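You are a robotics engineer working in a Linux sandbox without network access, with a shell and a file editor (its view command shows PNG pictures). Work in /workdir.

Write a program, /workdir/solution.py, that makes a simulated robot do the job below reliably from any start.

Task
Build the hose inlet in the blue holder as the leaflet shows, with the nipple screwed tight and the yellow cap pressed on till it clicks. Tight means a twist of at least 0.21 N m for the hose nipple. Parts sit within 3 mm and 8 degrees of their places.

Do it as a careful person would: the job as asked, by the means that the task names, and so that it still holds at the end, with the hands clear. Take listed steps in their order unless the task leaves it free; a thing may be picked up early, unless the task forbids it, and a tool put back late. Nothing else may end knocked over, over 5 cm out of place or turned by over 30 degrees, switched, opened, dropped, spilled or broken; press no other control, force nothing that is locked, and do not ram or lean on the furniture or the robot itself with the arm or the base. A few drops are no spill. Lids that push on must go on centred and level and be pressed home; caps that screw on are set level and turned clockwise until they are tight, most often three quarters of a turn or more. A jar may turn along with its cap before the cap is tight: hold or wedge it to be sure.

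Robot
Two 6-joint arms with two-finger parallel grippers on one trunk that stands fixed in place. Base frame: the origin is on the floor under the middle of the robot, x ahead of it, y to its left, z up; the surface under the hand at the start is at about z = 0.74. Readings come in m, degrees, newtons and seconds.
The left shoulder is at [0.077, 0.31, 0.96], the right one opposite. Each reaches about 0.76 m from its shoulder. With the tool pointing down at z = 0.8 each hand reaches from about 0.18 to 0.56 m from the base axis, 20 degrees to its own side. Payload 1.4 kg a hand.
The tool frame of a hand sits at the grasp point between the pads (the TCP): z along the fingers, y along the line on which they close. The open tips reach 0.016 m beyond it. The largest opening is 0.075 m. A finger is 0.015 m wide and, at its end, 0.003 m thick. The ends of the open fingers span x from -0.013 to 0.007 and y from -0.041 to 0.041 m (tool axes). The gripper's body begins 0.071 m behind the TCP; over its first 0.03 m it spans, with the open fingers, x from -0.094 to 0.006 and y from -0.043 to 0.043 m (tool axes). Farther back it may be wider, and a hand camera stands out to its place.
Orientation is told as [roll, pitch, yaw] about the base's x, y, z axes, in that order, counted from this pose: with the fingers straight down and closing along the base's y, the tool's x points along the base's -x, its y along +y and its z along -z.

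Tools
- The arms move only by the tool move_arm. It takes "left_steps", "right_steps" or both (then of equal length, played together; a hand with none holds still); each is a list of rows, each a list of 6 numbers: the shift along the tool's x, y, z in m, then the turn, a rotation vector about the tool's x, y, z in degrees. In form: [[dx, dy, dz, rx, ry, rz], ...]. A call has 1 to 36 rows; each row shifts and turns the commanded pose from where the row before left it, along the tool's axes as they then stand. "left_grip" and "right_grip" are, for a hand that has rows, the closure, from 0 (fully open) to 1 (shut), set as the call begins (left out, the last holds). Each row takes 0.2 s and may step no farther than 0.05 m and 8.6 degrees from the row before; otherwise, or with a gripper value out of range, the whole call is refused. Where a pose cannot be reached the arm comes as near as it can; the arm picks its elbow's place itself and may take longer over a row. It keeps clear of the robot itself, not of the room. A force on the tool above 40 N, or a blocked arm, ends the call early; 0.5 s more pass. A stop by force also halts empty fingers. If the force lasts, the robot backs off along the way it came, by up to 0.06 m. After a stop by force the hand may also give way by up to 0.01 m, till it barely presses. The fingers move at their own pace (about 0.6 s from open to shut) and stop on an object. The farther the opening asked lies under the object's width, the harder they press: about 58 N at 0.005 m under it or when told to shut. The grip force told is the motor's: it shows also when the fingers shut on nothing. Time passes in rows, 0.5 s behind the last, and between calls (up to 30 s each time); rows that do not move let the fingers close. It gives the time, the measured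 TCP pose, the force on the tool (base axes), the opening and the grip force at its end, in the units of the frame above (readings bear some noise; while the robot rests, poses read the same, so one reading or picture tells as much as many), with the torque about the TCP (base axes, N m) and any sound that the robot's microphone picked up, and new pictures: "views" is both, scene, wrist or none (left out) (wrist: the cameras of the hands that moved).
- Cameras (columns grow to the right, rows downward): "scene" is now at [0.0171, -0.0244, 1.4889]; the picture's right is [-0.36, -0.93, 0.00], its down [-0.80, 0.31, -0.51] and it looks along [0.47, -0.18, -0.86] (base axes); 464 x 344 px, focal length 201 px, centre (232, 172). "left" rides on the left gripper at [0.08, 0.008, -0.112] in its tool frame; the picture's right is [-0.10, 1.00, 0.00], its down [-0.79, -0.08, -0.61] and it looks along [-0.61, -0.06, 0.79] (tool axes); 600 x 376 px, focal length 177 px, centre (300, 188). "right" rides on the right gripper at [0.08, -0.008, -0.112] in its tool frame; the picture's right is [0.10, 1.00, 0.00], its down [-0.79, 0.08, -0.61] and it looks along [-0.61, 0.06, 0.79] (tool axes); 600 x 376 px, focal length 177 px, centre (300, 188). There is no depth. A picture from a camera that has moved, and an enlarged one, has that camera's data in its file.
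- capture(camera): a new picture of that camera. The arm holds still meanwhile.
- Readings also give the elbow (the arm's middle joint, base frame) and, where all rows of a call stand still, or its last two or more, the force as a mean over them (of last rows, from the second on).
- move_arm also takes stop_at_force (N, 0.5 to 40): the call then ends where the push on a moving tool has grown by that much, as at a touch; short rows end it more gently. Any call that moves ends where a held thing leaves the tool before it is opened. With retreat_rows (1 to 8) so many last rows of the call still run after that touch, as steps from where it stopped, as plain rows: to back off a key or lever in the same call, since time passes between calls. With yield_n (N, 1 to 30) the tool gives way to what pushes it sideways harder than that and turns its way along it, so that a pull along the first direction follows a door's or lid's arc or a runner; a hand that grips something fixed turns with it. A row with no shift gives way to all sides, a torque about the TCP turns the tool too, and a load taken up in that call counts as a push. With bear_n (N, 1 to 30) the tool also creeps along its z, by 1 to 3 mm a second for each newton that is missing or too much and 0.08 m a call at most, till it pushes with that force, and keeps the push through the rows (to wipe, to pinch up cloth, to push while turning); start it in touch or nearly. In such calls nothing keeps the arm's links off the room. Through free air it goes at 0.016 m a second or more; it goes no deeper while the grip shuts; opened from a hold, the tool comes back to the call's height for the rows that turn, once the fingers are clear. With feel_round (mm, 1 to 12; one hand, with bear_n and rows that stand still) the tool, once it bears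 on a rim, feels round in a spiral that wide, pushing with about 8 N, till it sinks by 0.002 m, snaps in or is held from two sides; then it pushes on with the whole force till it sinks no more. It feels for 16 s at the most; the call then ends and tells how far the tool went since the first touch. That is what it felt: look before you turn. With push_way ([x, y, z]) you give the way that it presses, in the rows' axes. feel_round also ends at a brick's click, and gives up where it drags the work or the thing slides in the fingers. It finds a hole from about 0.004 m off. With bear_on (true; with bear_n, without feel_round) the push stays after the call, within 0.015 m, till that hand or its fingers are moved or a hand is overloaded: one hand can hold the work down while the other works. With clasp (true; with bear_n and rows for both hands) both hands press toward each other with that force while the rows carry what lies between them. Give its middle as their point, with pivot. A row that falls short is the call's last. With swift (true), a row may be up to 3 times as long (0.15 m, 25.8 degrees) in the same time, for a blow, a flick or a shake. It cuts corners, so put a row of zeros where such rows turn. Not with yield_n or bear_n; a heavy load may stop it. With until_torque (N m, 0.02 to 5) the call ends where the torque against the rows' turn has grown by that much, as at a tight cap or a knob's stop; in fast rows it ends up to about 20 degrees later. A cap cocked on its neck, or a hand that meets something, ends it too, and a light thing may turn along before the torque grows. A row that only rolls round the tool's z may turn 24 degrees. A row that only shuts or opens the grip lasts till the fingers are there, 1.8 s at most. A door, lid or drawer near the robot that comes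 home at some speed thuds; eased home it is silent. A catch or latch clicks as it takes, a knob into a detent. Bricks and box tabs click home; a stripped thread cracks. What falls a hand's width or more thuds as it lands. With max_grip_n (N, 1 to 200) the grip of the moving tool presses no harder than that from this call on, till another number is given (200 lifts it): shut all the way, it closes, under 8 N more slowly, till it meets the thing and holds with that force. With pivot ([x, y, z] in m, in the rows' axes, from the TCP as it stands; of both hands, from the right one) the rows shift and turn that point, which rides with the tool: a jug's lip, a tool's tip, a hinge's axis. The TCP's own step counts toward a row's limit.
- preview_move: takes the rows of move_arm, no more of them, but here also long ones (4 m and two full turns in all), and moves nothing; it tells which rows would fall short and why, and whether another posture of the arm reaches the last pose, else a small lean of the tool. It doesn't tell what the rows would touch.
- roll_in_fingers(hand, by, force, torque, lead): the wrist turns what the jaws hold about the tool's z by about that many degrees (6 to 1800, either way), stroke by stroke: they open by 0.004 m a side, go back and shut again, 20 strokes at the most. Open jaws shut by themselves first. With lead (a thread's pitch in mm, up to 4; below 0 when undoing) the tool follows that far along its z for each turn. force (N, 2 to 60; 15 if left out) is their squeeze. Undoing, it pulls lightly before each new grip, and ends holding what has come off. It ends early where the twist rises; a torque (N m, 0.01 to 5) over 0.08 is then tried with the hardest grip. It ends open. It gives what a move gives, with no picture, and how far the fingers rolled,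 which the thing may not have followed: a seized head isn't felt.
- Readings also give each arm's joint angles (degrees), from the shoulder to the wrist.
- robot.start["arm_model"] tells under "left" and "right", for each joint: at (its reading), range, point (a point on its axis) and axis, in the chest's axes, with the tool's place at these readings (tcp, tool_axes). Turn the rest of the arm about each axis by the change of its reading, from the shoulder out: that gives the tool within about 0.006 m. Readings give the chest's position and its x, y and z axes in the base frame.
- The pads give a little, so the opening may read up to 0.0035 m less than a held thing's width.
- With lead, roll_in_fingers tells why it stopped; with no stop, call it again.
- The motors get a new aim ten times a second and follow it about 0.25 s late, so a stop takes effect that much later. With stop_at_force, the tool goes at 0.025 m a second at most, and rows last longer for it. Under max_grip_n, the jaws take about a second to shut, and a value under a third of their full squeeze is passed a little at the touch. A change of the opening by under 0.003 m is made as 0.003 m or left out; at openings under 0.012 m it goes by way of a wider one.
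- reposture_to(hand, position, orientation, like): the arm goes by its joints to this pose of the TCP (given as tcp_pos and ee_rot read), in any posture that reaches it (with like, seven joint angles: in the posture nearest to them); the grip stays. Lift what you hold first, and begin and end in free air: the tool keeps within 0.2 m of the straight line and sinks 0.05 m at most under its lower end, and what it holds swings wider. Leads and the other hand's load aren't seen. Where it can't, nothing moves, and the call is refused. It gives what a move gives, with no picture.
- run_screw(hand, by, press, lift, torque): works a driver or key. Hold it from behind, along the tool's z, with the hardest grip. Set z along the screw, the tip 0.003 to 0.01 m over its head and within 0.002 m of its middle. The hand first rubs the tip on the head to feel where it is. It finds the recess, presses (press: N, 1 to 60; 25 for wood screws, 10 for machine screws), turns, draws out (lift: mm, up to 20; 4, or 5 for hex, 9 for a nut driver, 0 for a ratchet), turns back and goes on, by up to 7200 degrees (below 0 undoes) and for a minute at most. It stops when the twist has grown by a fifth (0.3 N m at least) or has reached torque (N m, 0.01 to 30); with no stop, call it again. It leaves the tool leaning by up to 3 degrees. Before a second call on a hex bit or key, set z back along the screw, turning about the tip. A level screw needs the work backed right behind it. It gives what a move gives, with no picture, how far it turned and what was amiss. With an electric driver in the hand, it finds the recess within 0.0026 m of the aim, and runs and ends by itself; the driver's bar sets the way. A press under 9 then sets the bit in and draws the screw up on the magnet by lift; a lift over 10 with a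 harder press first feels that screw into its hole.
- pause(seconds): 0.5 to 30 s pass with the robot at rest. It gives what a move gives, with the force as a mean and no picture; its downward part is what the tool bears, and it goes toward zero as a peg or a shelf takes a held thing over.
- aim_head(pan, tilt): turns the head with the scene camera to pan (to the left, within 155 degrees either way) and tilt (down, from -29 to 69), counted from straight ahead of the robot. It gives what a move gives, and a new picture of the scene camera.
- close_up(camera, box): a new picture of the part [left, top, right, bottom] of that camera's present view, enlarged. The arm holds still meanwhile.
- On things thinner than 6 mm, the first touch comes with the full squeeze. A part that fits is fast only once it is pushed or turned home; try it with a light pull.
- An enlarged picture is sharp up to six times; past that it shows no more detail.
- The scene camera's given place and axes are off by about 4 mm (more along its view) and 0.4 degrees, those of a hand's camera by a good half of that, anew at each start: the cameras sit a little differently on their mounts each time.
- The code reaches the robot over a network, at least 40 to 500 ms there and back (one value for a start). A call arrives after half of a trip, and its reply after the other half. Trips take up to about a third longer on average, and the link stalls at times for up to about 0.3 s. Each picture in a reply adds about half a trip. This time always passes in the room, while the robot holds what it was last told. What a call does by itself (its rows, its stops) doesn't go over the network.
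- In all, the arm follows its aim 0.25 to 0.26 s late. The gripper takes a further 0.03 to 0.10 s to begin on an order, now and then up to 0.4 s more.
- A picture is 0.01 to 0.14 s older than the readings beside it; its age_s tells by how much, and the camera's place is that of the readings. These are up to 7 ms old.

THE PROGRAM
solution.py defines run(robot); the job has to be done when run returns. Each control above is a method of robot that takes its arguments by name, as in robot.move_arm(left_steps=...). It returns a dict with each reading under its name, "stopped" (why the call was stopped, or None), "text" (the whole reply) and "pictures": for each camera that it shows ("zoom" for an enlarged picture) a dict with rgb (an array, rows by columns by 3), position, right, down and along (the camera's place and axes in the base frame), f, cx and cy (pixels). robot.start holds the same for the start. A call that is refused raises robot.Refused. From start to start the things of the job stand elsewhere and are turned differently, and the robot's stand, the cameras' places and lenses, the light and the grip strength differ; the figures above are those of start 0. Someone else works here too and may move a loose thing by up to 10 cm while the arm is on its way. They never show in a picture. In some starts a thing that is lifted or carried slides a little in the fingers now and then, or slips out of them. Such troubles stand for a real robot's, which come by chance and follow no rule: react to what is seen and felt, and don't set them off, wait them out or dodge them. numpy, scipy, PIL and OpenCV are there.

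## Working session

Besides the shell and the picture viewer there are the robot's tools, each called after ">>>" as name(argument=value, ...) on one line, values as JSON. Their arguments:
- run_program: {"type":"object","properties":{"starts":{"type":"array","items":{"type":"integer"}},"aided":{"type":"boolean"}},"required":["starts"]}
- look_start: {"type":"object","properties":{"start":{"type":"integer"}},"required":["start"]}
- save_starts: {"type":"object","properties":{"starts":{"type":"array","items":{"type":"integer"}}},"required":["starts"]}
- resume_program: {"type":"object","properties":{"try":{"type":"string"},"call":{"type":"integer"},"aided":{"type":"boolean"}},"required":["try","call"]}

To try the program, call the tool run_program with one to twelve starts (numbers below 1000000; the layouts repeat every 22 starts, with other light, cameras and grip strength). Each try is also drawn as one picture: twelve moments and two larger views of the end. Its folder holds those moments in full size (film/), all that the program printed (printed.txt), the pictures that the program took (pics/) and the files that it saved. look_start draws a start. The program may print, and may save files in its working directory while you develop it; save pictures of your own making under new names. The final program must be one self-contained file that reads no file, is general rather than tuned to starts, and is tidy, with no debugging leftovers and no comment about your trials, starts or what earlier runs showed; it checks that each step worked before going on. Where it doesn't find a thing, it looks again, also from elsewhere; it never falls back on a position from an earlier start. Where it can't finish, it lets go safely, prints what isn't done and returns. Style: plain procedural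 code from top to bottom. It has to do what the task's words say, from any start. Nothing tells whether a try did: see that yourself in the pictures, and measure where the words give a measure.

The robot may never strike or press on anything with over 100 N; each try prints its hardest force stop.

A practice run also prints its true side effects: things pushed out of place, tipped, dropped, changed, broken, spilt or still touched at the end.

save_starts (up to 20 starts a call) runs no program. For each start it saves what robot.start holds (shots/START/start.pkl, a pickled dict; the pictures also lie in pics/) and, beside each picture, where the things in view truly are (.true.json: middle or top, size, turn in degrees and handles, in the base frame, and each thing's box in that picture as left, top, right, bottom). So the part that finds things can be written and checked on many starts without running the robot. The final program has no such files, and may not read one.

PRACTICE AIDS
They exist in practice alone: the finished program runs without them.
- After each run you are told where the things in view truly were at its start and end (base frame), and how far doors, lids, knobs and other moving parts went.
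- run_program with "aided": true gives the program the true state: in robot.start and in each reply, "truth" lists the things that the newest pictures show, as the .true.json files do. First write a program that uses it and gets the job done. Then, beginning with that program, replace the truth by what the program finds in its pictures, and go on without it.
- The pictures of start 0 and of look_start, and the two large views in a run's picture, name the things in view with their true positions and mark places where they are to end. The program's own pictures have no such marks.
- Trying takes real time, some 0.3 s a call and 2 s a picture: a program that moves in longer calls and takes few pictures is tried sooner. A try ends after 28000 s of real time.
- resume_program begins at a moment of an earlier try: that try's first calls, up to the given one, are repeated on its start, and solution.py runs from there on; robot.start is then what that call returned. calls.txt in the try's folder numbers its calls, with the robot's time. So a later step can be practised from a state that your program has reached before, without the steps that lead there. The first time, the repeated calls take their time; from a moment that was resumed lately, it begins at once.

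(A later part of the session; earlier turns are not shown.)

```bash
cd /workdir && cat src/70_planning.py src/75_handling.py
```

```text
# ---------------------------------------------------------------- choosing grips
# A grip is the tool's pose in the part's frame. A station is a pose of the part, given as all the
# poses that amount to the same. Where no grip suits both ends, the part is set down on the way.

SPINS = np.arange(0, 360, 15)
HOVER = 0.045
ACROSS, ENDWISE = [np.eye(4)], [turn(X, 90)]
# Where a part may be taken, best first: (height on its axis, width, whether with the very tips, turns of the hand).
HOLDS = {'elbow': [(36, 25, False, turn(Z, SPINS)), (12, 26, False, turn(Z, SPINS[::12])),
                   (13, 20, False, shift(0.03) @ turn(Y, 90) @ turn(Z, SPINS[::2]))],
         'strainer': [(13.2, 18, True, ACROSS), (4, 12.4, False, ACROSS), (4, 12.4, True, ACROSS),
                      (6.85, 13.7, True, ENDWISE)],
         'gasket': [(1.2, 18, True, ACROSS)],
         'nipple': [(35, 12.7, False, ACROSS), (42, 12.7, False, ACROSS), (39, 12.7, True, ACROSS),
                    (16, 30, False, ACROSS), (3, 19.2, False, ACROSS), (26, 52, True, ENDWISE)],
         'cap': [(14, 19, False, ACROSS), (14, 19, True, ACROSS), (1, 21.8, True, ACROSS),
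                 (10.5, 21, True, ENDWISE)]}
SLANTS = np.r_[-180:-60:15, -60:60:5, 60:180:15]
OPENING = 0.013
# The middle of the pads, and the edge of the finger tips that presses, in the tool's frame.
PAD, TIP = (-0.0015, 0, 0.01), (0.004, 0, 0.016)
# A flat part is pinched with the finger tips on what it lies on.
SCRAPE = {'gasket': 0.003}
# Leans from which a part that is let go falls onto its side.
TIPPED = {'strainer': [turn(Y, 105)], 'cap': [turn(Y, 115)]}


def grip_pose(height, shallow, slant, way):
    pad = (0.0009 + 0.0027 * np.tanh(wrapped(slant, 180) / 12), 0, 0.0132) if shallow else PAD
    return shift(z=height / 1000) @ way @ hand_pose((0, 0, 0), 0, slant) @ shift(*-np.array(pad))


def grips_for(name):
    """All grips in which the fingers touch the part only where they should: (pose, width, rank)."""
    grips = []
    for rank, (height, width, shallow, ways) in enumerate(HOLDS[name]):
        points = np.array([finger_balls(width / 1000 + more)[:, :3] for more in (0.003, OPENING)])
        for slant in [0] if ways is ENDWISE else SLANTS:
            for pose in (grip_pose(height, shallow, slant, way) for way in ways):
                if (distance_to(name, np.eye(4), carry(pose, points)).min(1) > (0.001, 0.0035)).all():
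                    grips.append((pose, width / 1000, rank))
    return grips


def alike(name, pose):
    """The poses that a round part cannot be told from, one of them with its y axis level."""
    if name == 'elbow':
        return pose[None]
    level = 0 if stands_level(name, pose) else heading(pose[2])
    return pose @ turn(Z, level + SPINS)


def backed(tool, distance):
    """The tool drawn off a part: upward, but not along the line on which the fingers close."""
    way = Z - tool[..., 2:3, 1] * tool[..., :3, 1]
    moved = tool.copy()
    moved[..., :3, 3] += distance * way / norm(way, axis=-1, keepdims=True)
    return moved


def grip_costs(hand, name, station, grips, skip, hover=HOVER):
    """For each grip: how awkward it is at this station, and the best tool pose for it."""
    tools = station[:, None] @ np.array([grip[0] for grip in grips])
    widths = np.broadcast_to([grip[1] for grip in grips], tools.shape[:2])
    cost = np.full(tools.shape[:2], np.inf)
    usable = (abs(tools[..., 2, 1]) < 0.65) & (tools[..., 2, 2] < -0.5)
    usable[usable] = leeway(hand, tools[usable]) > 4
    usable[usable] = np.minimum(leeway(hand, shift(z=hover) @ tools[usable]),
                                leeway(hand, backed(tools[usable], hover))) > 2
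    for width in np.unique(widths[usable]):
        chosen = usable & (widths == width)
        poses = tools[chosen]
        room, height = clearance(hand, shift(z=SCRAPE.get(name, 0)) @ poses, width + OPENING, skip)
        for above in (0.02, hover):
            room = np.minimum(room, clearance(hand, backed(poses, above), width + OPENING, skip)[0])
        tilt = np.degrees(np.arccos(np.clip(-poses[:, 2, 2], -1, 1)))
        awkward = ((tilt / 40) ** 2 + 6 * poses[:, 2, 1] ** 2 + 10 * (room < 0.001)
                   + 4 * np.exp(-room / 0.004) + 3 * np.exp(-leeway(hand, poses) / 7))
        for other, pose in S['failed']:
            awkward += 3 * (other == hand) * (norm((poses - pose)[:, :3] * [1, 1, 1, 20], axis=(1, 2)) < 0.5)
        cost[chosen] = np.where((room > -0.002) & (height > 0), awkward, np.inf)
    best = cost.argmin(0), np.arange(len(grips))
    return cost[best] + [0.2 * grip[2] ** 2 for grip in grips], tools[best]


def free_spots(name):
    """Clear places on the bench where a part can be set down: for either hand, and for both."""
    grid = np.array([(x, y, TABLE) for x in np.arange(0.32, 0.49, 0.02) for y in np.arange(-0.4, 0.41, 0.02)])
    room = np.min([distance_to(other, pose, grid + 0.005 * Z) for other, pose in everything().items()
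                   if other != name], 0)
    return [grid[np.argmin(norm(grid[:, :2] - (0.37, y), axis=1) - 5 * np.minimum(room, 0.085))]
            for y in (-0.18, 0, 0.18)]


def seat_cost(name, grip):
    """Parts go in best from a hand that is nearly upright, and must be held by their upper end."""
    pose, _, rank = grip
    slant = np.degrees(np.arctan2(-pose[2, 0], -pose[2, 2]))
    if rank > (name == 'nipple') or abs(slant - 8) > (35 if HOLDS[name][0][2] else 45):
        return np.inf
    return ((slant - 10) / 22) ** 2


def plan(name, seat, begun=None):
    """The next move toward the seat (None: toward any free spot); of a begun move, the grip is kept.

    A move tells the hand, the grip, the tool's pose at the part and the station that the part goes to.
    """
    grips = grips_for(name)
    if begun:
        grip = inv(S['held'][begun['hand']][1])
        grips.append((grip if name == 'elbow' else turn(Z, 90 - heading(grip[:3, 1])) @ grip,
                      begun['width'], begun['rank']))
    now = begun['tool'] @ inv(begun['grip']) if begun else S['things'][name]
    stations = [alike(name, now)] + ([] if seat is None else [alike(name, seat)])
    for spot in free_spots(name):
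        for lean in LEANS[name] + TIPPED.get(name, []) if now[2, 2] < 0.9 else LEANS[name][:1]:
            if lean[2, 2] > now[2, 2] - 0.5 and (lean[2, 2] > -0.9 or name == 'elbow'):
                yaws = SPINS[::2] if name == 'elbow' or lean[2, 2] < 0.9 else SPINS[:1]
                stations += [alike(name, pose) for pose in resting(name, lean, spot, yaws)]
    costs, tools = [], []
    for index, station in enumerate(stations):
        seated = index == 1 and seat is not None
        skip = [name] + list(S['built']) * seated
        results = [grip_costs(hand, name, station, grips, skip, HOVER - 0.01 * seated) for hand in SIDE]
        costs.append(np.concatenate([result[0] for result in results]))
        tools.append(np.concatenate([result[1] for result in results]))
        if begun and index == 0:
            costs[0] = np.array([0 if hand == begun['hand'] and grip is grips[-1] else np.inf
                                 for hand in SIDE for grip in grips])
        if seated:
            costs[1] += [seat_cost(name, grip) for grip in grips] * 2
            if (costs[0] + costs[1]).min() < 3:
                break
    costs = np.array(costs)
    to_go = np.zeros(len(costs)) if seat is None else np.where(np.arange(len(costs)) == 1, 0, np.inf)
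    to_go[0] = np.inf
    for _ in range(3):
        onward = (costs + to_go[:, None]).min(0)
        to_go[1:] = np.minimum(to_go, 3 + (costs + onward).min(1))[1:]
    total = costs[0] + costs + to_go[:, None]
    if np.isinf(total.min()):
        raise Trouble('there is no way to take the ' + name)
    station, choice = np.unravel_index(total.argmin(), total.shape)
    grip, width, rank = grips[choice % len(grips)]
    trace_plan(name, total.min(), len(costs), station, grip, rank, tools[0][choice], tools[station][choice])
    return {'hand': list(SIDE)[choice // len(grips)], 'grip': grip, 'width': width, 'rank': rank,
            'tool': now @ grip if begun else tools[0][choice], 'target': tools[station][choice] @ inv(grip),
            'seated': bool(station == 1 and seat is not None)}


def feasible(hand, name, tool, skip):
    """Whether the hand can still get to this pose and away from it."""
    room, height = clearance(hand, shift(z=SCRAPE.get(name, 0)) @ tool[None], S['width'] + OPENING, skip)
    return min(leeway(hand, tool), leeway(hand, backed(tool, 0.02))) > 2 and min(room[0], height[0]) > -0.003


# ---------------------------------------------------------------- taking and setting down

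GRIP_FORCE = {'elbow': 30, 'strainer': 10, 'gasket': 8, 'nipple': 40, 'cap': 12}
# These parts are not round, and mirror their surroundings so that their outlines have gaps.
BRASS = 'elbow', 'nipple'


def about(point, rotation):
    return shift(*point) @ rotation @ shift(*-np.asarray(point))


def tips(gap):
    """The corners of the finger tips in the tool's frame."""
    return np.array([(x, side * gap / 2, z) for side in (-1, 1)
                     for x, z in ((0.006, 0.016), (-0.004, 0.016), (-0.01, 0.012))])


def best_fit(view, shape, guesses, radius, doubt, covers, level=True):
    """Fits the shape's outline from the guesses; with a radius, from where they best suit its colours.

    Returns (quality, pose).
    """
    starts = guesses[:1] if radius else guesses
    for colour, solids, _ in shape[:2] if radius else []:
        starts = starts + [pose for _, pose in match(view, colour_mask(view, colour, covers), solids,
                                                     guesses, radius, level)[:4]]
    fits = [fit(view, shape, start, doubt(start), covers, reaches)[1::-1]
            for start in starts for reaches in (NARROW, MEDIUM, WIDE[1:])]
    return max(fits, key=lambda result: result[0])


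def levelled(name, pose):
    """The pose without the slight lean that a fit leaves in a standing part."""
    if abs(pose[2, 2]) < 0.999:
        return pose
    lean = np.cross(pose[:3, 2], Z) * np.sign(pose[2, 2])
    return about(carry(pose, middle(name)), nudged(np.eye(4), np.r_[0, 0, 0, lean])) @ pose


def forget(name):
    S['last'][name] = carry(S['things'].pop(name), middle(name))


def locate(hand, name, radius=0.0):
    """Measures a resting part's pose with the hand's camera; if it is not about where it was, it is forgotten."""
    guess = S['things'][name]
    point = carry(guess, middle(name))
    view = look(hand, point, 2.4 * extent(name) + 2 * radius + 0.01)
    covers = covers_for(view, name, guess)
    guesses = [guess]
    if radius and (name == 'elbow' or not stands_level(name, guess)):
        across = np.cross(guess[:3, 2], Z)
        pitches = (0, -12, 12, -24, 24) if name != 'elbow' and norm(across) > 0.5 else (0,)
        guesses = [about(point, turn(Z, yaw) @ turn(across / max(norm(across), 0.5), pitch)) @ guess @ turn(Z, roll)
                   for yaw in (0, -12, 12) for pitch in pitches for roll in (0, 20, 40)[:3 if name == 'nipple' else 1]]
    quality, pose = best_fit(view, SHAPES[name], guesses, radius, lambda start: doubt_of(name, start), covers)
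    trace(name, view, SHAPES[name], pose, covers, quality, offset(pose, guess))
    if quality > 0.62:
        S['things'][name] = levelled(name, pose)
    else:
        forget(name)
    return quality > 0.62


def find_closely(hand, name, point, width):
    """Searches a picture from the hand for the part, however it rests. Returns (quality, pose)."""
    view = look(hand, point, width)
    best = find(view, name, LEANS[name])
    if best[0] < 0.85:
        other = find(view, name, tumbled(name))
        best = other if other[0] > best[0] + 0.04 else best
    trace('sought ' + name, view, SHAPES[name], np.eye(4) if best[1] is None else best[1], (), best[0])
    return best


def search(name):
    """Looks for a loose part with the head's camera, then with the hands' from several sides."""
    park()
    guess = survey_all()[name][1]
    S['things'].pop(name, None)
    likely = [] if guess is None else [carry(guess, middle(name))]
    likely += [np.r_[S['last'][name][:2], TABLE + 0.01]] if name in S['last'] else []
    likely += [carry(pose, 0.02 * Z) for other, pose in everything().items() if other in ('holder', 'board')]
    grid = [np.array([x, y, TABLE]) for y in (0.1, -0.1, 0.3, -0.3, 0.5, -0.5) for x in (0.33, 0.5, 0.65)]
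    tours = [(point, bearing) for bearing in (0, 75, -75) for point in likely] + [(point, 0) for point in grid]
    best = 0.0, None
    for count, (point, bearing) in enumerate(tours):
        hand = overlook(point, 65, 0.2, bearing)
        if hand:
            quality, pose = find_closely(hand, name, point, 0.2)
            if quality > 0.5:
                closer = find_closely(hand, name, carry(pose, middle(name)), 2.4 * extent(name) + 0.03)
                best = max(best, closer, key=lambda result: result[0])
        if best[0] > (0.72 if count < 2 * len(likely) else 0.62):
            sunk = TABLE - np.vstack(solids_at(name, best[1]))[:, 2].min()
            S['things'][name] = shift(z=max(sunk, 0)) @ levelled(name, best[1])
            return
    raise Impasse('the ' + name + ' was not found')


def sight_held(hand):
    """Measures how the part sits in the fingers; tells whether it was seen."""
    name, held = S['held'][hand]
    tool = true_tool(hand)
    guess, pads = tool @ held, tool @ shift(0, 0, 0.011)
    view = look(hand, carry(guess, middle(name)), 2.4 * extent(name) + 0.02)
    covers = covers_for(view, name, guess)

    def doubt(start, scale):
        slide = doubt_about(start, (2 * scale, 0.3, scale), (0.5, 5 * scale, 1), pads)
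        return slide + doubt_about(start, 0, (0, 0, 3 + 3 * scale), start)

    quality, pose = best_fit(view, SHAPES[name], [guess], 0, lambda start: doubt(start, 0.3), covers)
    if quality < 0.85:
        spins = (0, -15, 15, -30, 30) if name in BRASS else (0,)
        guesses = [pads @ turn(Y, swing) @ inv(pads) @ guess @ turn(Z, spin)
                   for swing in (0, -10, 10, -20, 20, -32, 32, -45, 45) for spin in spins]
        moved = best_fit(view, SHAPES[name], guesses, 0.01, lambda start: doubt(start, 1.5), covers, level=False)
        if moved[0] > max(quality + 0.1, 0.7) or moved[0] > max(quality + 0.25, 0.52):
            quality, pose = moved
    trace('held ' + name, view, SHAPES[name], pose, covers, quality, offset(inv(pads) @ pose, inv(pads) @ guess))
    seen = quality > (0.4 if name in BRASS else 0.65)
    if seen:
        S['held'][hand] = name, inv(tool) @ pose
    return seen


def nearest(name, pose, grip, tool):
    """The tool pose for this grip on the part that is most like the given one."""
    spin = 0
    if name != 'elbow':
        wanted = inv(pose) @ tool @ inv(grip)
        spin = np.degrees(np.arctan2(wanted[1, 0] - wanted[0, 1], wanted[0, 0] + wanted[1, 1]))
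    return pose @ turn(Z, spin) @ grip


def pick(name, move):
    """Takes the part as planned and lifts it; returns False if it lies otherwise than the plan assumed."""
    hand, grip, planned = move['hand'], move['grip'], move['tool']
    S['width'], S['trying'] = move['width'], (hand, planned)
    park(but=hand)
    if norm(offset(backed(planned, HOVER), true_tool(hand))) > 0.01:
        travel(hand, backed(planned, HOVER))
    set_gap(hand, S['width'] + OPENING)
    if not locate(hand, name, 0.02):
        S['failed'].append(S['trying'])
        return False
    tool = nearest(name, S['things'][name], grip, planned)
    change = offset(tool, planned)
    if norm(change[:3]) > 0.009 or norm(change[3:]) > np.radians(10) or not feasible(hand, name, tool, [name]):
        return False
    settle(hand, backed(tool, 0.016), 0.002, 0.002)
    if not locate(hand, name):
        raise Trouble('the ' + name + ' is not where it was')
    tool = shift(*carry(nearest(name, S['things'][name], grip, tool), PAD) - carry(tool, PAD)) @ tool
    # A part that seems to lie under the bench's top shows how far the arm's height is off here.
    sunk = max(TABLE - np.vstack(solids_at(name, S['things'][name]))[:, 2].min(), 0)
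    corners = carry(tool, tips(S['width'])) + min(sunk, 0.003) * Z
    room = min([corners[:, 2].min() - TABLE] + [distance_to(other, pose, corners).min()
                                                for other, pose in everything().items() if other != name])
    if not settle(hand, shift(z=max(-room, 0)) @ tool, 0.0007, 0.0007) and not is_at(hand, tool, 0.003, 0.003):
        raise Trouble('the hand does not get to the ' + name)
    if room < 0 and name in SCRAPE:
        play(hand, straight(S['aim'][hand], shift(z=-SCRAPE[name]) @ S['aim'][hand], 0.002))
    trace_state('at grip', hand, tool)
    set_gap(hand, 0, GRIP_FORCE[name])
    trace_state('gripped', hand, tool)
    held = inv(true_tool(hand)) @ S['things'][name]
    held[1, 3] -= carry(inv(true_tool(hand)) @ tool, PAD)[1]
    forget(name)
    if not holding(hand):
        raise Trouble('the fingers missed the ' + name)
    S['held'][hand] = name, held
    rise(hand, HOVER)
    sight_held(hand)
    return True


def let_go(hand, lift=HOVER - 0.01):
    """Opens the fingers and draws the hand off."""
    if hand in S['held']:
        name, pose = S['held'].pop(hand)
        S['last'][name] = carry(true_tool(hand) @ pose, middle(name))
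    set_gap(hand, max(S['gap'][hand], S['width']) + OPENING)
    settle(hand, backed(true_tool(hand), 0.015), 0.003, 0.003, 2)
    rise(hand, lift)


def tool_for(move, target):
    """The tool pose that puts the held part at the target, with its turn about its own axis as planned."""
    name, held = S['held'][move['hand']]
    return nearest(name, target, inv(held), move['target'] @ move['grip'])


def set_down(name, move):
    """Lowers the part onto the bench and leaves it there."""
    hand = move['hand']
    held = S['held'][hand][1]
    tool = tool_for(move, move['target'])
    lowest = carry(tool, np.vstack(solids_at(name, held) + [tips(S['width'])]))[:, 2].min()
    tool = shift(z=TABLE - lowest) @ tool
    settle(hand, shift(z=0.005) @ tool, 0.002, 0.002)
    settle(hand, shift(z=-0.002) @ tool, 0.002, 0.001, 3)
    trace_state('down', hand, tool)
    let_go(hand)
    S['things'][name] = tool @ held
    locate(hand, name, 0.02)


def convey(name, move, seat):
    """Carries the held part to above its station, or to another if it has slid too far. Returns the move."""
    hand = move['hand']
    S['trying'] = hand, move['target'] @ move['grip']
    for attempt in range(3):
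        tool = tool_for(move, move['target'])
        if not feasible(hand, name, tool if move['seated'] else shift(z=0.004) @ tool,
                        list(S['built']) * move['seated']):
            move = plan(name, seat, move)
        elif attempt:
            break
        travel(hand, shift(z=0.032) @ tool_for(move, move['target']))
        sight_held(hand)
    return move
```

```bash
cd /workdir && cat src/80_assembly.py
```

```text
# ---------------------------------------------------------------- the inlet in its holder

ORDER = ['elbow', 'strainer', 'gasket', 'nipple', 'cap']
POCKET_FLOOR, SOCKET_HEIGHT, NIPPLE_LENGTH = 0.02, 0.042, 0.052
# How far below its entry the foot of each part is when the fingers let go, and when it has come to rest.
CARRIED_DEPTH = {'elbow': 0.012, 'strainer': 0.008, 'gasket': -0.004, 'nipple': 0.003, 'cap': 0.015}
RESTING_DEPTH = {'elbow': 0.012, 'strainer': 0.0252, 'gasket': 0.0115, 'nipple': 0.003, 'cap': 0.0162}


def floor():
    """The middle of the pocket's floor: the foot of the upright inlet."""
    return holder_pose() @ shift(z=POCKET_FLOOR)


def built(name):
    return holder_pose() @ S['built'][name]


def entry(name):
    """The middle of the opening that the part goes into, or of the barb's end that it goes over."""
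    if name == 'elbow':
        return holder_pose() @ shift(z=NEST[:, 2].max())
    if name == 'cap':
        return shift(*carry(built('nipple'), NIPPLE_LENGTH * Z))
    return shift(*carry(built('elbow'), SOCKET_HEIGHT * Z))


def depth_of(name):
    below, top = ('nipple', NIPPLE_LENGTH) if name == 'cap' else ('elbow', SOCKET_HEIGHT)
    return top - (inv(S['built'][below]) @ S['built'][name])[2, 3]


def sight_inlet(hand, without=None):
    """Measures how the elbow, with what is on it, sits in the pocket, where it has play and can be left leaning."""
    seat, last = floor(), built('elbow')
    names = [name for name in ('elbow', 'nipple', 'cap') if name in S['built'] and name != without]
    solids = [solid for name in names for solid in solids_at(name, inv(last) @ built(name))]
    height = np.vstack(solids)[:, 2].max()
    view = look(hand, carry(seat, height / 2 * Z), height + 0.04)
    shape, covers = [('yellow', solids, [])], covers_for(view, 'elbow', seat, names)
    upright = shift(*last[:2, 3], seat[2, 3]) @ turn(Z, heading(last[:3, 0]))
    quality, pose = best_fit(view, shape, [upright, seat], 0,
                             lambda start: doubt_about(start, (0.8, 0.8, 0.1), (0.15, 0.15, 2)), covers)
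    leaning = [last] + [seat @ shift(z=0.001) @ turn(axis, 4) for axis in (X, Y, -X, -Y)]
    other = best_fit(view, shape, leaning, 0, lambda start: doubt_about(start, (0.6, 0.6, 0.4), 2.5), covers)
    quality, pose = other if other[0] > quality + 0.12 else (quality, pose)
    trace('inlet', view, shape, pose, covers, quality, offset(inv(seat) @ pose, np.eye(4)))
    if quality > 0.55:
        S['built'] = {name: inv(holder_pose()) @ pose @ inv(last) @ built(name) for name in S['built']}
    return quality > 0.55


def leans():
    error = offset(built('elbow'), floor())
    return norm(error[3:5]) > np.radians(1.6) or error[2] > 0.0012 or norm(error[:2]) > 0.002


def sight_fitted(hand, name):
    """Measures the depth and turn of the nipple or the cap; tells whether it stands straight on the inlet."""
    last = built(name)
    view = look(hand, carry(last, middle(name)), 2 * extent(name) + 0.02)
    covers = covers_for(view, name, last)
    guesses = [last @ turn(Z, yaw) for yaw in yaws_of(name, np.eye(4), 10)]
    quality, pose = best_fit(view, SHAPES[name], guesses, 0,
                             lambda start: doubt_about(start, (0.6, 0.6, 1.5), (1.5, 1.5, 8)), covers)
    seen = inv(built('elbow')) @ pose
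    trace('fitted ' + name, view, SHAPES[name], pose, covers, quality, offset(seen, np.eye(4)))
    straight = quality > 0.65 and angle_between(seen[:3, 2], Z) < 6 and norm(seen[:2, 3]) < 0.0035
    if straight:
        S['built'][name] = S['built']['elbow'] @ shift(z=seen[2, 3]) @ turn(Z, heading(seen[:3, 0]))
    return straight


def sight_socket(hand, name):
    """Tells whether the strainer or the gasket is 'seated' in the socket, lies 'askew' there or is 'absent'."""
    mouth = built('elbow') @ shift(z=SOCKET_HEIGHT)
    view = look(hand, mouth[:3, 3], 0.04)

    def disc(radius, depth):
        return paint(view['rgb'].shape[:2], [project(view, carry(mouth, turned((radius, -depth))))]) > 0

    depth = 1000 * RESTING_DEPTH['gasket'] - 2.4 * (name == 'gasket')
    window = disc(8.8, 1)
    ring = disc(8, depth) & ~disc(6.4, depth) & window
    outside = disc(3.8, depth) & window
    if name == 'gasket':
        shows = tone('red', view['rgb']) > 0.25
        outside &= disc(3.8, depth + 2.4)
        outside |= disc(11, 0) & ~disc(10.2, depth) & ~disc(10.2, depth + 2.4)
    else:
        bright = view['rgb'].max(2)
        shows = (tone('yellow', view['rgb']) < 0.3) & (bright > 0.35 * np.percentile(bright[disc(11, 0)], 80))
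    trace_socket(name, view, shows, ring, outside)
    if shows[ring].mean() > 0.85 and shows[outside].mean() < 0.05:
        return 'seated'
    return 'askew' if shows[disc(11, 0)].mean() > 0.12 else 'absent'


def inlet_grip(height, pad, gap, spins, sweep=0):
    """Chooses how to reach the upright inlet with the pad at this height on its axis.

    Returns the hand, the tool's pose in the floor's frame and how far, up to sweep, it can then turn clockwise.
    """
    turns = np.arange(0, sweep + 1, 10)
    best = -np.inf, None
    for hand in SIDE:
        for slant in range(0, 50, 5):
            grips = turn(Z, spins[:, None] - turns) @ hand_pose(height * Z, 0, slant) @ shift(*-np.array(pad))
            tools = floor() @ grips
            spare = leeway(hand, tools)
            usable = spare > 3
            usable[:, 0] &= leeway(hand, shift(z=0.035) @ tools[:, 0]) > 2
            if usable.any():
                usable[usable] = clearance(hand, tools[usable], gap, list(S['built']))[0] > 0.006
            usable = np.cumprod(usable, 1) > 0
            reach = 10 * usable.sum(1) - 10
            score = (reach - 2 * abs(slant - 8) + np.where(usable, spare, 15).min(1).clip(0, 15)
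                     - 30 * norm(tools[:, 0, :3, 3] - true_tool(hand)[:3, 3], axis=1) - 1000 * (reach < 0))
            index = score.argmax()
            best = max(best, (score[index], hand, grips[index, 0], reach[index]), key=lambda result: result[0])
    if best[3] < min(sweep, 30):
        raise Trouble('no hand can get round the inlet')
    trace_note('inlet_grip', best[1], 'tilt', angle_between(best[2][:3, 2], -Z), 'sweep', best[3])
    return best[1:]


def approach(hand, grip, gap):
    """Takes the opened hand to above a grip on the inlet, and measures anew where that is."""
    park(but=hand)
    travel(hand, shift(z=0.035) @ floor() @ grip)
    set_gap(hand, gap)
    if not sight_holder(hand):
        raise Trouble('the holder is not to be seen')
    sight_inlet(hand)


def as_it_leans(grip):
    elbow = built('elbow')
    return elbow @ turn(Z, -heading(S['built']['elbow'][:3, 0])) @ grip


def relax(hand):
    """Takes back what the command lies beyond the tool, so that nothing springs when the fingers open."""
    play(hand, straight(S['aim'][hand], S['read'][hand], 0.004))


def straighten():
    """Takes hold of the leaning inlet by its topmost part and sets it upright."""
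    name = [name for name in ('elbow', 'nipple', 'cap') if name in S['built']][-1]
    height, width = HOLDS[name][0][:2]
    S['width'] = width / 1000
    height = (inv(S['built']['elbow']) @ S['built'][name])[2, 3] + height / 1000
    hand, grip, _ = inlet_grip(height, PAD, S['width'] + OPENING, SPINS)
    approach(hand, grip, S['width'] + OPENING)
    settle(hand, shift(z=0.02) @ as_it_leans(grip), 0.002, 0.002)
    settle(hand, as_it_leans(grip), 0.001, 0.001)
    set_gap(hand, 0, GRIP_FORCE[name])
    settle(hand, floor() @ grip, 0.0005, 0.001, 8)
    let_go(hand)
    S['built'] = {other: shift(z=POCKET_FLOOR) @ inv(S['built']['elbow']) @ pose for other, pose in S['built'].items()}


def jog(name):
    """Presses lightly with the shut finger tips on a part that lies askew in the socket."""
    S['width'] = 0
    hand, grip, _ = inlet_grip(SOCKET_HEIGHT, TIP, 0, SPINS)
    approach(hand, grip, 0)
    settle(hand, shift(z=0.008) @ as_it_leans(grip), 0.0007, 0.002)
    for depth in (-0.003, 0.001, 0.004):
        settle(hand, shift(z=-depth) @ as_it_leans(grip), 0.001, 0.001, 2)
    rise(hand, HOVER)


def in_place(name):
    """Looks whether the part is in its seat, and puts right a leaning inlet or a part that lies askew."""
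    hidden = name in ('strainer', 'gasket')
    if name not in S['built']:
        base = floor() if name == 'elbow' else built('elbow')
        height = entry(name)[2, 3] - RESTING_DEPTH[name] - base[2, 3]
        S['built'][name] = inv(holder_pose()) @ base @ shift(z=height)
    doubts = 0
    for bearing in (0, 45, -45, 0, 45, -45, 0, 45):
        hand = overlook(entry(name)[:3, 3], 72 if hidden else 45, 0.17, bearing)
        if not (hand and sight_holder(hand)):
            continue
        found = sight_inlet(hand, without=None if name == 'elbow' else name)
        state = 'absent'
        if found and hidden:
            state = sight_socket(hand, name)
        elif found and (name == 'elbow' or sight_fitted(hand, name)):
            state = 'seated' if name == 'elbow' or depth_of(name) > 0.5 * RESTING_DEPTH[name] else 'absent'
        trace_note(name, state, 'leans', leans())
        if state == 'seated' and not leans():
            return True
        if state == 'seated':
            straighten()
        elif state == 'askew':
            jog(name)
        elif doubts:
            break
        doubts += state == 'absent'
    del S['built'][name]
    return False


# ---------------------------------------------------------------- putting the parts in

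def sight_all(name, hand):
    """Measures the holder, the held part and the inlet from where the hand is."""
    if not (sight_holder(hand) and sight_held(hand)):
        raise Trouble('the ' + name + ' cannot be seen against the holder')
    if S['built']:
        sight_inlet(hand)


def line_up(name, move, height, across, along):
    """Holds the part at that height over its entry, correcting and looking in turn.

    Returns the tool's pose that has the part's foot at the entry.
    """
    hand = move['hand']
    tool = tool_for(move, entry(name))
    for attempt in range(6):
        if min(leeway(hand, shift(z=height) @ tool), leeway(hand, tool)) < 0.5:
            raise Trouble('the ' + name + ' cannot be held over its place')
        settle(hand, shift(z=height) @ tool, 0.8 * across, 0.8 * along)
        if S['aim'][hand][2, 3] < S['read'][hand][2, 3] - 0.011:
            raise Trouble('the ' + name + ' meets something over its place')
        sight_all(name, hand)
        tool = tool_for(move, entry(name))
        trace_state(f'line_up {height:.4f}', hand, shift(z=height) @ tool)
        if is_at(hand, shift(z=height) @ tool, across * (1 + attempt / 5), along * (1 + attempt / 5)):
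            return tool
    raise Trouble('the ' + name + ' cannot be lined up')


def put_in(name, move):
    """Lowers the held part into its place and lets go. Thin parts fall the last bit: the fingers do not fit in."""
    hand = move['hand']
    sight_all(name, hand)
    tips_below = -carry(inv(S['held'][hand][1]), tips(S['width']))[:, 2].min()
    line_up(name, move, max(tips_below, 0) + 0.009, 0.002, 0.003)
    if name in ('strainer', 'gasket'):
        tips_below = -carry(inv(S['held'][hand][1]), tips(S['width']))[:, 2].min()
        line_up(name, move, tips_below + 0.003, 0.00055, 0.0014)
        return let_go(hand)
    for _ in range(3):
        tool = line_up(name, move, 0.003, 0.0009, 0.0016)
        for depth in np.arange(CARRIED_DEPTH[name] + 0.002, 0, -0.004)[::-1]:
            settle(hand, shift(z=-depth) @ tool, 0.001, 0.0012, 3)
            reached = tool[2, 3] - true_tool(hand)[2, 3]
            trace_state(f'depth {depth:.3f}', hand, tool)
            if reached < depth - 0.0035:
                break
        if reached > 0.6 * CARRIED_DEPTH[name]:
            return let_go(hand)
        settle(hand, shift(z=0.006) @ tool, 0.002, 0.002, 4)
    raise Trouble('the ' + name + ' does not go in')


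def recover(trouble):
    """After a setback: sets down what is still held, and frees the hand that was at work."""
    print('Trying again:', trouble)
    if S['trying'] and not isinstance(trouble, Slip):
        S['failed'].append(S['trying'])
    S['trying'] = None
    for hand in SIDE:
        if norm(offset(parking(hand), true_tool(hand))[:3]) > 0.05:
            try:
                relax(hand)
                if hand in S['held']:
                    name = S['held'][hand][0]
                    rise(hand, 0.03)
                    set_down(name, convey(name, plan(name, None, S['move']), None))
            except Trouble as further:
                print('Letting go:', further)
            if hand in S['held'] or np.min(clearance(hand, true_tool(hand)[None], S['gap'][hand])) < 0.012:
                let_go(hand)


def shift_once(name, seat):
    """Moves a loose part one station on: into its seat, or to a free spot on the way there."""
    if name not in S['things']:
        search(name)
    try:
        S['move'] = plan(name, seat)
    except Trouble:
        forget(name)
        raise
    if pick(name, S['move']):
        move = convey(name, S['move'], seat)
        (put_in if move['seated'] else set_down)(name, move)


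def make_room():
    """Moves parts away that stand so close to the nest that the inlet would hide or block them."""
    for name in ORDER[1:]:
        for _ in range(6):
            try:
                if name not in S['things']:
                    search(name)
                if norm((carry(S['things'][name], middle(name)) - floor()[:3, 3])[:2]) > 0.034 + extent(name):
                    break
                shift_once(name, None)
            except Trouble as trouble:
                recover(trouble)


def install(name):
    """Brings the part to its seat and checks that it is there, trying again after each setback."""
    S['failed'] = []
    for _ in range(16):
        try:
            near = name in S['last'] and norm((S['last'][name] - floor()[:3, 3])[:2]) < 0.04
            if near and name not in S['things'] and in_place(name):
                return
            shift_once(name, entry(name) @ shift(z=-CARRIED_DEPTH[name]))
        except Trouble as trouble:
            S['built'].pop(name, None)
            recover(trouble)
    raise Trouble('the ' + name + ' could not be put in')
```

```bash
cd /workdir && cat src/85_fastening.py src/90_main.py dev/tools.py dev/wrap.py
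```

```text
# ---------------------------------------------------------------- screwing and pressing

TIGHT = 0.38
THREAD_DEPTH = 0.0075
# The joints' stiffness in N m per degree, and what the links bend on top of the joints' give.
STIFFNESS, BENDING = np.radians([80, 80, 80, 40, 10, 10]), 0.12


def swing(hand, grip, start, end, lead=np.zeros(6), step=6):
    """Turns the tool about the inlet's axis, clockwise as the angle grows. Returns the twist that it meets."""
    angles = np.linspace(start, end, int(abs(end - start) / step) + 2)
    poses = [nudged(as_read(hand, floor() @ turn(Z, -angle) @ grip), lead) for angle in angles]
    reply = play(hand, straight(S['aim'][hand], poses[0]) + poses[1:])
    if halted(reply):
        raise Trouble('the hand was stopped while turning')
    return reply[hand + '_moment'][2]


def stroke(hand, grip, angles, press, step, limit=np.inf):
    """Turns what the fingers hold through the angles, keeping to its axis, unless the twist reaches the limit.

    Returns the twists that were read.
    """
    lead, twists = np.r_[0, 0, -press, 0, 0, 0], []
    for start, end in zip(angles, angles[1:]):
        twists.append(swing(hand, grip, start, end, lead, step))
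        goal = floor() @ turn(Z, -end) @ grip
        lead[:2] = np.clip(lead[:2] + 0.5 * offset(goal, true_tool(hand))[:2], -0.006, 0.006)
        trace_twist(hand, goal)
        if np.mean(twists[-2:]) > limit and len(twists) > 1 or abs(S['gap'][hand] - S['width']) > 0.003:
            break
    relax(hand)
    return twists


def nipple_yaw():
    return heading(S['built']['nipple'][:3, 0])


def run_down():
    """Screws the nipple in by its barb, which slips in the fingers before the thread could strip.

    Returns the twist that the hand reads while the nipple runs freely.
    """
    S['width'], first_depth = 0.0127, depth_of('nipple')
    hand, first, reach = inlet_grip(SOCKET_HEIGHT - first_depth + 0.038, PAD, 0.026, np.arange(0, 360, 10), 150)
    # The hexagon repeats every 60 degrees, so only other strokes show whether it has followed.
    sweep = max(angle for angle in (30, 40, 80, 90, 100, 140, 150) if angle <= reach)
    approach(hand, first, 0.026)
    settle(hand, as_it_leans(first), 0.002, 0.002)
    expected, twists = None, []
    for _ in range(2200 // sweep):
        if not (sight_holder(hand) and sight_fitted(hand, 'nipple')):
            raise Trouble('the nipple does not stand straight in the socket')
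        trace_note('depth', depth_of('nipple'), 'behind', None if expected is None else wrapped(nipple_yaw() - expected, 60))
        if expected is not None and abs(wrapped(nipple_yaw() - expected, 60)) > 12 and depth_of('nipple') > THREAD_DEPTH:
            let_go(hand, 0.02)
            return np.median(twists)
        grip = shift(z=first_depth - depth_of('nipple')) @ first
        settle(hand, floor() @ grip, 0.001, 0.0015, 6)
        set_gap(hand, 0, 35)
        twists += stroke(hand, grip, np.linspace(0, sweep, sweep // 35 + 2), 0.003, 6)
        expected = nipple_yaw() - sweep
        set_gap(hand, 0.026)
        swing(hand, grip, sweep, 0)
    raise Trouble('the nipple does not run down its thread')


def tighten(drag):
    """Takes the nipple by its hexagon and turns it until the twist has grown by TIGHT over the drag."""
    S['width'] = 0.026
    for _ in range(8):
        yaw = nipple_yaw()
        hand, grip, sweep = inlet_grip(SOCKET_HEIGHT - depth_of('nipple') + 0.02, PAD, 0.042,
                                       yaw + np.arange(30, 360, 60), 60)
        approach(hand, grip, 0.042)
        settle(hand, shift(z=0.012) @ as_it_leans(grip), 0.002, 0.002)
        if not (sight_holder(hand) and sight_fitted(hand, 'nipple')):
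            raise Trouble('the hexagon is not to be seen')
        grip = turn(Z, wrapped(nipple_yaw() - yaw, 60)) @ grip
        settle(hand, floor() @ grip, 0.0007, 0.001, 10)
        set_gap(hand, 0)
        trace_state('hex', hand, floor() @ grip)
        twists = [0, 0]
        if abs(S['gap'][hand] - 0.0254) < 0.0015:
            twists = stroke(hand, grip, np.arange(0, sweep - 5, 2), 0.001, 1, drag + TIGHT)
        set_gap(hand, 0.042)
        sight_fitted(hand, 'nipple')
        rise(hand, 0.05)
        if np.mean(twists[-2:]) > drag + TIGHT:
            print('The nipple is tightened to about %.2f N m.' % (np.mean(twists[-2:]) - drag))
            return
    raise Trouble('the nipple does not get tight')


def screw():
    tighten(run_down())


def pressing(hand, tool, force):
    """The command under which the soft joints push the finger tips straight down with this force."""
    q = read_joints(hand, tool)
    levers = (carry(tool_pose(hand, q + 0.001 * np.eye(6)), [TIP])[:, 0, 2]
              - carry(tool_pose(hand, q), TIP)[2]) / np.radians(0.001)
    return tool_pose(hand, q - force * levers / STIFFNESS)


def press():
    """Presses the cap down with the shut finger tips, harder and harder until it clicks."""
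    S['width'] = 0
    height = SOCKET_HEIGHT - depth_of('nipple') + NIPPLE_LENGTH - depth_of('cap') + 0.021
    hand, grip, _ = inlet_grip(height, TIP, 0, SPINS)
    approach(hand, grip, 0)
    settle(hand, shift(z=0.012) @ as_it_leans(grip), 0.002, 0.002)
    sight_holder(hand)
    settle(hand, shift(z=0.004) @ floor() @ grip, 0.001, 0.002)
    tool = floor() @ grip
    lead = offset(S['aim'][hand], S['read'][hand]) * [1, 1, 0, 0, 0, 0]
    for force in (0, 3, 6, 10, 14, 18, 22, 25, 28, 30, 32, 33, 34, 34, 34, 35, 36, 38, 40):
        command = pressing(hand, tool, force)
        reply = play(hand, straight(S['aim'][hand], nudged(command, lead), 0.004))
        astray = offset(true_tool(hand), tool) - BENDING * offset(command, pressing(hand, tool, 0))
        trace_press(hand, force, astray)
        if S['clicked'] or halted(reply) or norm(astray[:2]) > 0.006 or astray[2] < -0.015:
            break
        lead[:2] -= 0.4 * astray[:2]
    if not halted(reply):
        play(hand, straight(S['aim'][hand], as_read(hand, tool), 0.006))
    rise(hand, 0.03)
    if not S['clicked']:
        raise Trouble('the cap has not clicked')


def fasten(name, action):
    """Puts the part in and makes it fast, trying again after each setback."""
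    for _ in range(4):
        install(name)
        try:
            action()
            if in_place(name):
                return
        except Trouble as trouble:
            recover(trouble)
    raise Trouble('the ' + name + ' could not be made fast')


# ---------------------------------------------------------------- the job

def prepare(robot):
    S.update(robot=robot, held={}, things={}, built={}, last={}, failed=[], trying=None, width=0, clicked=False,
             lens=dict(robot.start['pictures']))
    start_calibration(robot.start)
    for hand in SIDE:
        play(hand, by_joints(hand, joints_for(hand, S['aim'][hand]), joints_for(hand, parking(hand)), 0.04))
    find_fixtures()
    survey_all()
    for hand in SIDE:
        calibrate(hand)
    survey_all()


def run(robot):
    steps = [('elbow into the holder', lambda: install('elbow')),
             ('strainer into the elbow', lambda: install('strainer')),
             ('gasket onto the strainer', lambda: install('gasket')),
             ('nipple screwed tight', lambda: fasten('nipple', screw)),
             ('cap pressed on', lambda: fasten('cap', press))]
    try:
        prepare(robot)
        make_room()
        while steps:
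            steps[0][1]()
            print('Done:', steps.pop(0)[0])
            trace_save(steps)
    except (Trouble, Impasse) as trouble:
        print('Given up:', trouble)
        print('Not done:', ', '.join(words for words, _ in steps))
    try:
        park()
    except Trouble as trouble:
        print('The hands are not parked:', trouble)


# ---- development only
import pickle, sys, time
np.set_printoptions(precision=3, suppress=True, linewidth=200)
MMDEG = np.array([1e3, 1e3, 1e3, 57.3, 57.3, 57.3])
DEV = dict(log=[], n=0, save=True, cap=1100, fitcap=330)
_print = print
def print(*a):
    caller = sys._getframe(1).f_code.co_name
    if 'robot' in S:
        with open('trace.txt', 'a') as f: _print(*a, file=f)
    if 'robot' not in S or not (caller.startswith('trace') or caller in ('g', 'save_state')): _print(*a)
def trace(what, view, shape, pose, covers, quality, change=None):
    DEV['n'] += 1
    print(f"  [{DEV['n']}] c{len(DEV['log'])} {what} {view['camera']} q={quality:.2f}", '' if change is None else (change*MMDEG).round(1))
    if not DEV['save']: return
    img = view['rgb'].copy()
    for _, _, places, _ in outline(view, shape, pose, covers):
        for u, v in places: img[int(v), int(u)] = (255, 0, 255)
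    cv2.putText(img, f"{DEV['n']} {what} {quality:.2f}", (4, 16), 0, 0.55, (255, 255, 0), 1)
    cv2.imwrite(f"fit_{DEV['n']:03d}.jpg", img[..., ::-1], [cv2.IMWRITE_JPEG_QUALITY, 92])
    DEV.setdefault('fits', []).append(dict(n=DEV['n'], what=what, view=dict(view), pose=pose, covers=list(covers), q=quality, call=len(DEV['log']),
        tool=None if view['camera']=='scene' else true_tool(view['camera']), holder=holder_pose()))
class Log:
    def __init__(s, robot):
        s.r = robot; s.start = robot.start; s.Refused = robot.Refused
    def __getattr__(s, n):
        f = getattr(s.r, n)
        def g(**k):
            if len(DEV['log']) > DEV['cap'] or DEV['n'] > DEV['fitcap']: raise RuntimeError('dev cap')
            r = f(**k)
            DEV['log'].append((n, k, {a: b for a, b in r.items() if a != 'pictures'}))
            odd = [l for l in r['text'].split('\n') if not l.startswith(('t:', 'left_', 'right_', 'chest', 'head pan', 'stops so far')) and 'times; it has' not in l and 'joints allow' not in l]
            if odd or r['stopped']: print(f"  c{len(DEV['log'])} {n} !!", (r['stopped'] or '')[:90], [o[:120] for o in odd if not o.startswith('stopped')])
            return r
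        return g
def dev_run(robot, main):
    t = time.process_time()
    try: main(Log(robot))
    finally:
        print('cpu', round(time.process_time() - t, 1))
        pickle.dump(dict(log=DEV['log'], fits=DEV.get('fits'), extra=DEV.get('extra'), S={k: v for k, v in S.items() if k != 'robot'}), open('log.pkl', 'wb'))
def trace_plan(name, total, n, station, grip, rank, a, b):
    print(f"  plan {name} cost {total:.1f} st {station}/{n} rank {rank} slant {np.degrees(np.arctan2(-grip[2,0],-grip[2,2])):.0f} from {a[:3,3].round(3)} tilt {angle_between(a[:3,2],-Z):.0f} to {b[:3,3].round(3)} tilt {angle_between(b[:3,2],-Z):.0f}")
def trace_note(*a):
    print(f"c{len(DEV['log'])} NOTE", *[x.round(4) if isinstance(x,np.ndarray) else round(x,4) if isinstance(x,float) else x for x in a])
def trace_state(what, hand, goal):
    r = DEV['log'][-1][2] if 'left_wrist_force' in DEV['log'][-1][2] else [l[2] for l in DEV['log'] if 'left_wrist_force' in l[2]][-1]
    print(f"  c{len(DEV['log'])} {what}: off {(offset(true_tool(hand), goal)*MMDEG).round(1)} lead {(offset(S['aim'][hand], S['read'][hand])*MMDEG).round(1)} F {r[hand+'_wrist_force']} M {r[hand+'_moment']} gap {S['gap'][hand]} grip {r[hand+'_gripper_force']}")
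def save_state(tag):
    pickle.dump({k: v for k, v in S.items() if k != 'robot'}, open(f'state_{tag}.pkl', 'wb')); print('STATE', tag, 'call', len(DEV['log']))
def resume(robot, path):
    S.clear(); S.update(pickle.load(open('/workdir/runs/' + path, 'rb'))); S['robot'] = robot; S.setdefault('clicked', False); S.setdefault('bracket', dict(S['mount']))
def trace_socket(name, view, shows, ring, outside):
    DEV['n'] += 1
    print(f"  [{DEV['n']}] c{len(DEV['log'])} socket {name} ring {shows[ring].mean():.2f} outside {shows[outside].mean():.3f}")
    img = view['rgb'].copy(); k = np.ones((3, 3), np.uint8)
    for m, c in ((ring, (255, 0, 255)), (outside, (0, 255, 255)), (shows, (255, 255, 255))):
        m = m.astype(np.uint8); img[(m - cv2.erode(m, k)) > 0] = c
    cv2.putText(img, f"{DEV['n']} {name} {shows[ring].mean():.2f} {shows[outside].mean():.3f}", (4, 16), 0, 0.55, (255, 255, 0), 1)
    cv2.imwrite(f"fit_{DEV['n']:03d}.jpg", img[..., ::-1], [cv2.IMWRITE_JPEG_QUALITY, 92])
    DEV.setdefault('extra', []).append((name, dict(view), built('elbow') @ shift(z=SOCKET_HEIGHT), DEV['n']))
def trace_twist(hand, goal):
    o = offset(true_tool(hand), goal) * MMDEG
    print(f"    tw M {S['reply'][hand+'_moment'][2]:.2f} off {o[:3].round(1)} lag {o[5]:.1f} gap {S['gap'][hand]}")
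def trace_press(hand, force, astray):
    print(f"    pr {force} F {S['reply'][hand+'_wrist_force']} astray {(astray*MMDEG).round(1)}")
def trace_save(steps):
    save_state(str(len(steps)))
_run = run
def run(robot):
    dev_run(robot, _run)
    sys.stdout.flush()
```

```bash
cd /workdir && cat /tmp/t.py; cat dev/plantest.py; ls dev; ls shots | head -50
```

```text
import sys,pickle,glob,os; sys.path.insert(0,'dev')
from sol import *
d='runs/040_start40'
L=pickle.load(open(d+'/log.pkl','rb')); S.update(pickle.load(open(d+'/state_2.pkl','rb')))
F={f['n']:f for f in L['fits']}
print(S['things']['nipple'], F[139]['pose'], S['things']['leaflet'])
now=F[139]['pose']; S['things']['nipple']=now
name='nipple'; grips=grips_for(name); st=alike(name,now)
tools=st[:,None]@np.array([g[0] for g in grips])
for hand in SIDE:
    T=tools.reshape(-1,4,4); gi=np.tile(np.arange(len(grips)),len(st))
    ok=(abs(T[:,2,1])<0.65)&(T[:,2,2]<-0.3); T=T[ok]; gi=gi[ok]
    lw=leeway(hand,T); lh=np.minimum(leeway(hand,shift(z=HOVER)@T),leeway(hand,backed(T,HOVER)))
    ok=lw>0; T,gi,lw,lh=T[ok],gi[ok],lw[ok],lh[ok]
    for t,g,a,b in zip(T,gi,lw,lh):
        r,h=clearance(hand,t[None],grips[g][1]+OPENING,[name])
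        if h[0]>-0.012 and r[0]>-0.012: print(hand,'rank',grips[g][2],'tilt %.0f side %.2f lee %.1f %.1f room %.1f h %.1f'%(angle_between(t[:3,2],-Z),t[2,1],a,b,r[0]*1e3,h[0]*1e3),t[:3,3],joints_for(hand,t).round())
import sys, os; os.environ['OMP_NUM_THREADS']='1'; os.environ['OPENBLAS_NUM_THREADS']='1'; sys.path.insert(0,'dev')
import sol
from sol import *
from multiprocessing import Pool
K={'elbow':4,'strainer':4,'gasket':3,'nipple':2,'cap':1}
def one(a):
    run,name,li,seed=a
    rng=np.random.default_rng(seed)
    S.clear(); S.update(pickle.load(open(f'runs/{run}/state_{K[name]}.pkl','rb'))); S['failed']=[]
    if name=='elbow': S['built']={}
    S['things'].pop(name,None)
    while True:
        p=np.array([rng.uniform(0.27,0.66),rng.uniform(-0.42,0.33),TABLE])
        if min(distance_to(o,q,p[None]+0.005*Z)[0] for o,q in everything().items())>extent(name)*0.8: break
    S['things'][name]=resting(name,LEANS[name][li],p,np.array([rng.uniform(0,360)]))[0]
    out=[]
    sol.trace_plan=lambda n,total,*a: out.append(total)
    t=time.process_time()
    try: plan(name,entry(name)@shift(z=-CARRIED_DEPTH[name]))
    except Trouble: out.append(np.inf)
    return run,name,li,p[:2].round(2),round(float(heading(S['things'][name][:3,2 if name!='elbow' else 0]))),round(out[0],1),round(time.process_time()-t,1)
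if __name__=='__main__':
    runs=['038_start3','038_start5','038_start12','038_start14']
    names=sys.argv[2:] or ORDER
    jobs=[(runs[k%4],n,li,k*100+li) for n in names for li in range(len(LEANS[n])) if not os.environ.get('L') or str(li) in os.environ['L'] for k in range(int(sys.argv[1]))]
    with Pool() as P: R=P.map(one,jobs,1)
    for n in names:
        for li in range(len(LEANS[n])):
            r=[x for x in R if x[1]==n and x[2]==li]
            if r: print(n,li,'costs',[float(x[5]) for x in r],'cpu max',max(x[6] for x in r))
            for x in r:
                if np.isinf(x[5]): print('     FAIL',x)
_res.py
base.py
common.py
drift.py
ed.py
exp1.py
exp10.py
exp11.py
exp12.py
exp13.py
exp14.py
exp15.py
exp16.py
exp2.py
exp20.py
exp21.py
exp22.py
exp23.py
exp3.py
exp4.py
exp5.py
exp6.py
exp7.py
exp8.py
exp9.py
fake.py
finger.pkl
fit_finger.py
fit_holder.py
fit_holder2.py
fit_parts.py
holder_obs.pkl
ident.py
ident2.py
jl.py
k.py
kin.py
lag.py
layouts.pkl
mk.sh
mkmosaic.py
mosaic
plantest.py
pr.sh
res.sh
see.py
show.py
sol.py
stiff.py
tools.py
vis.py
wrap.py
0
1
10
11
12
13
14
15
16
17
18
19
2
3
4
5
6
7
8
9
```

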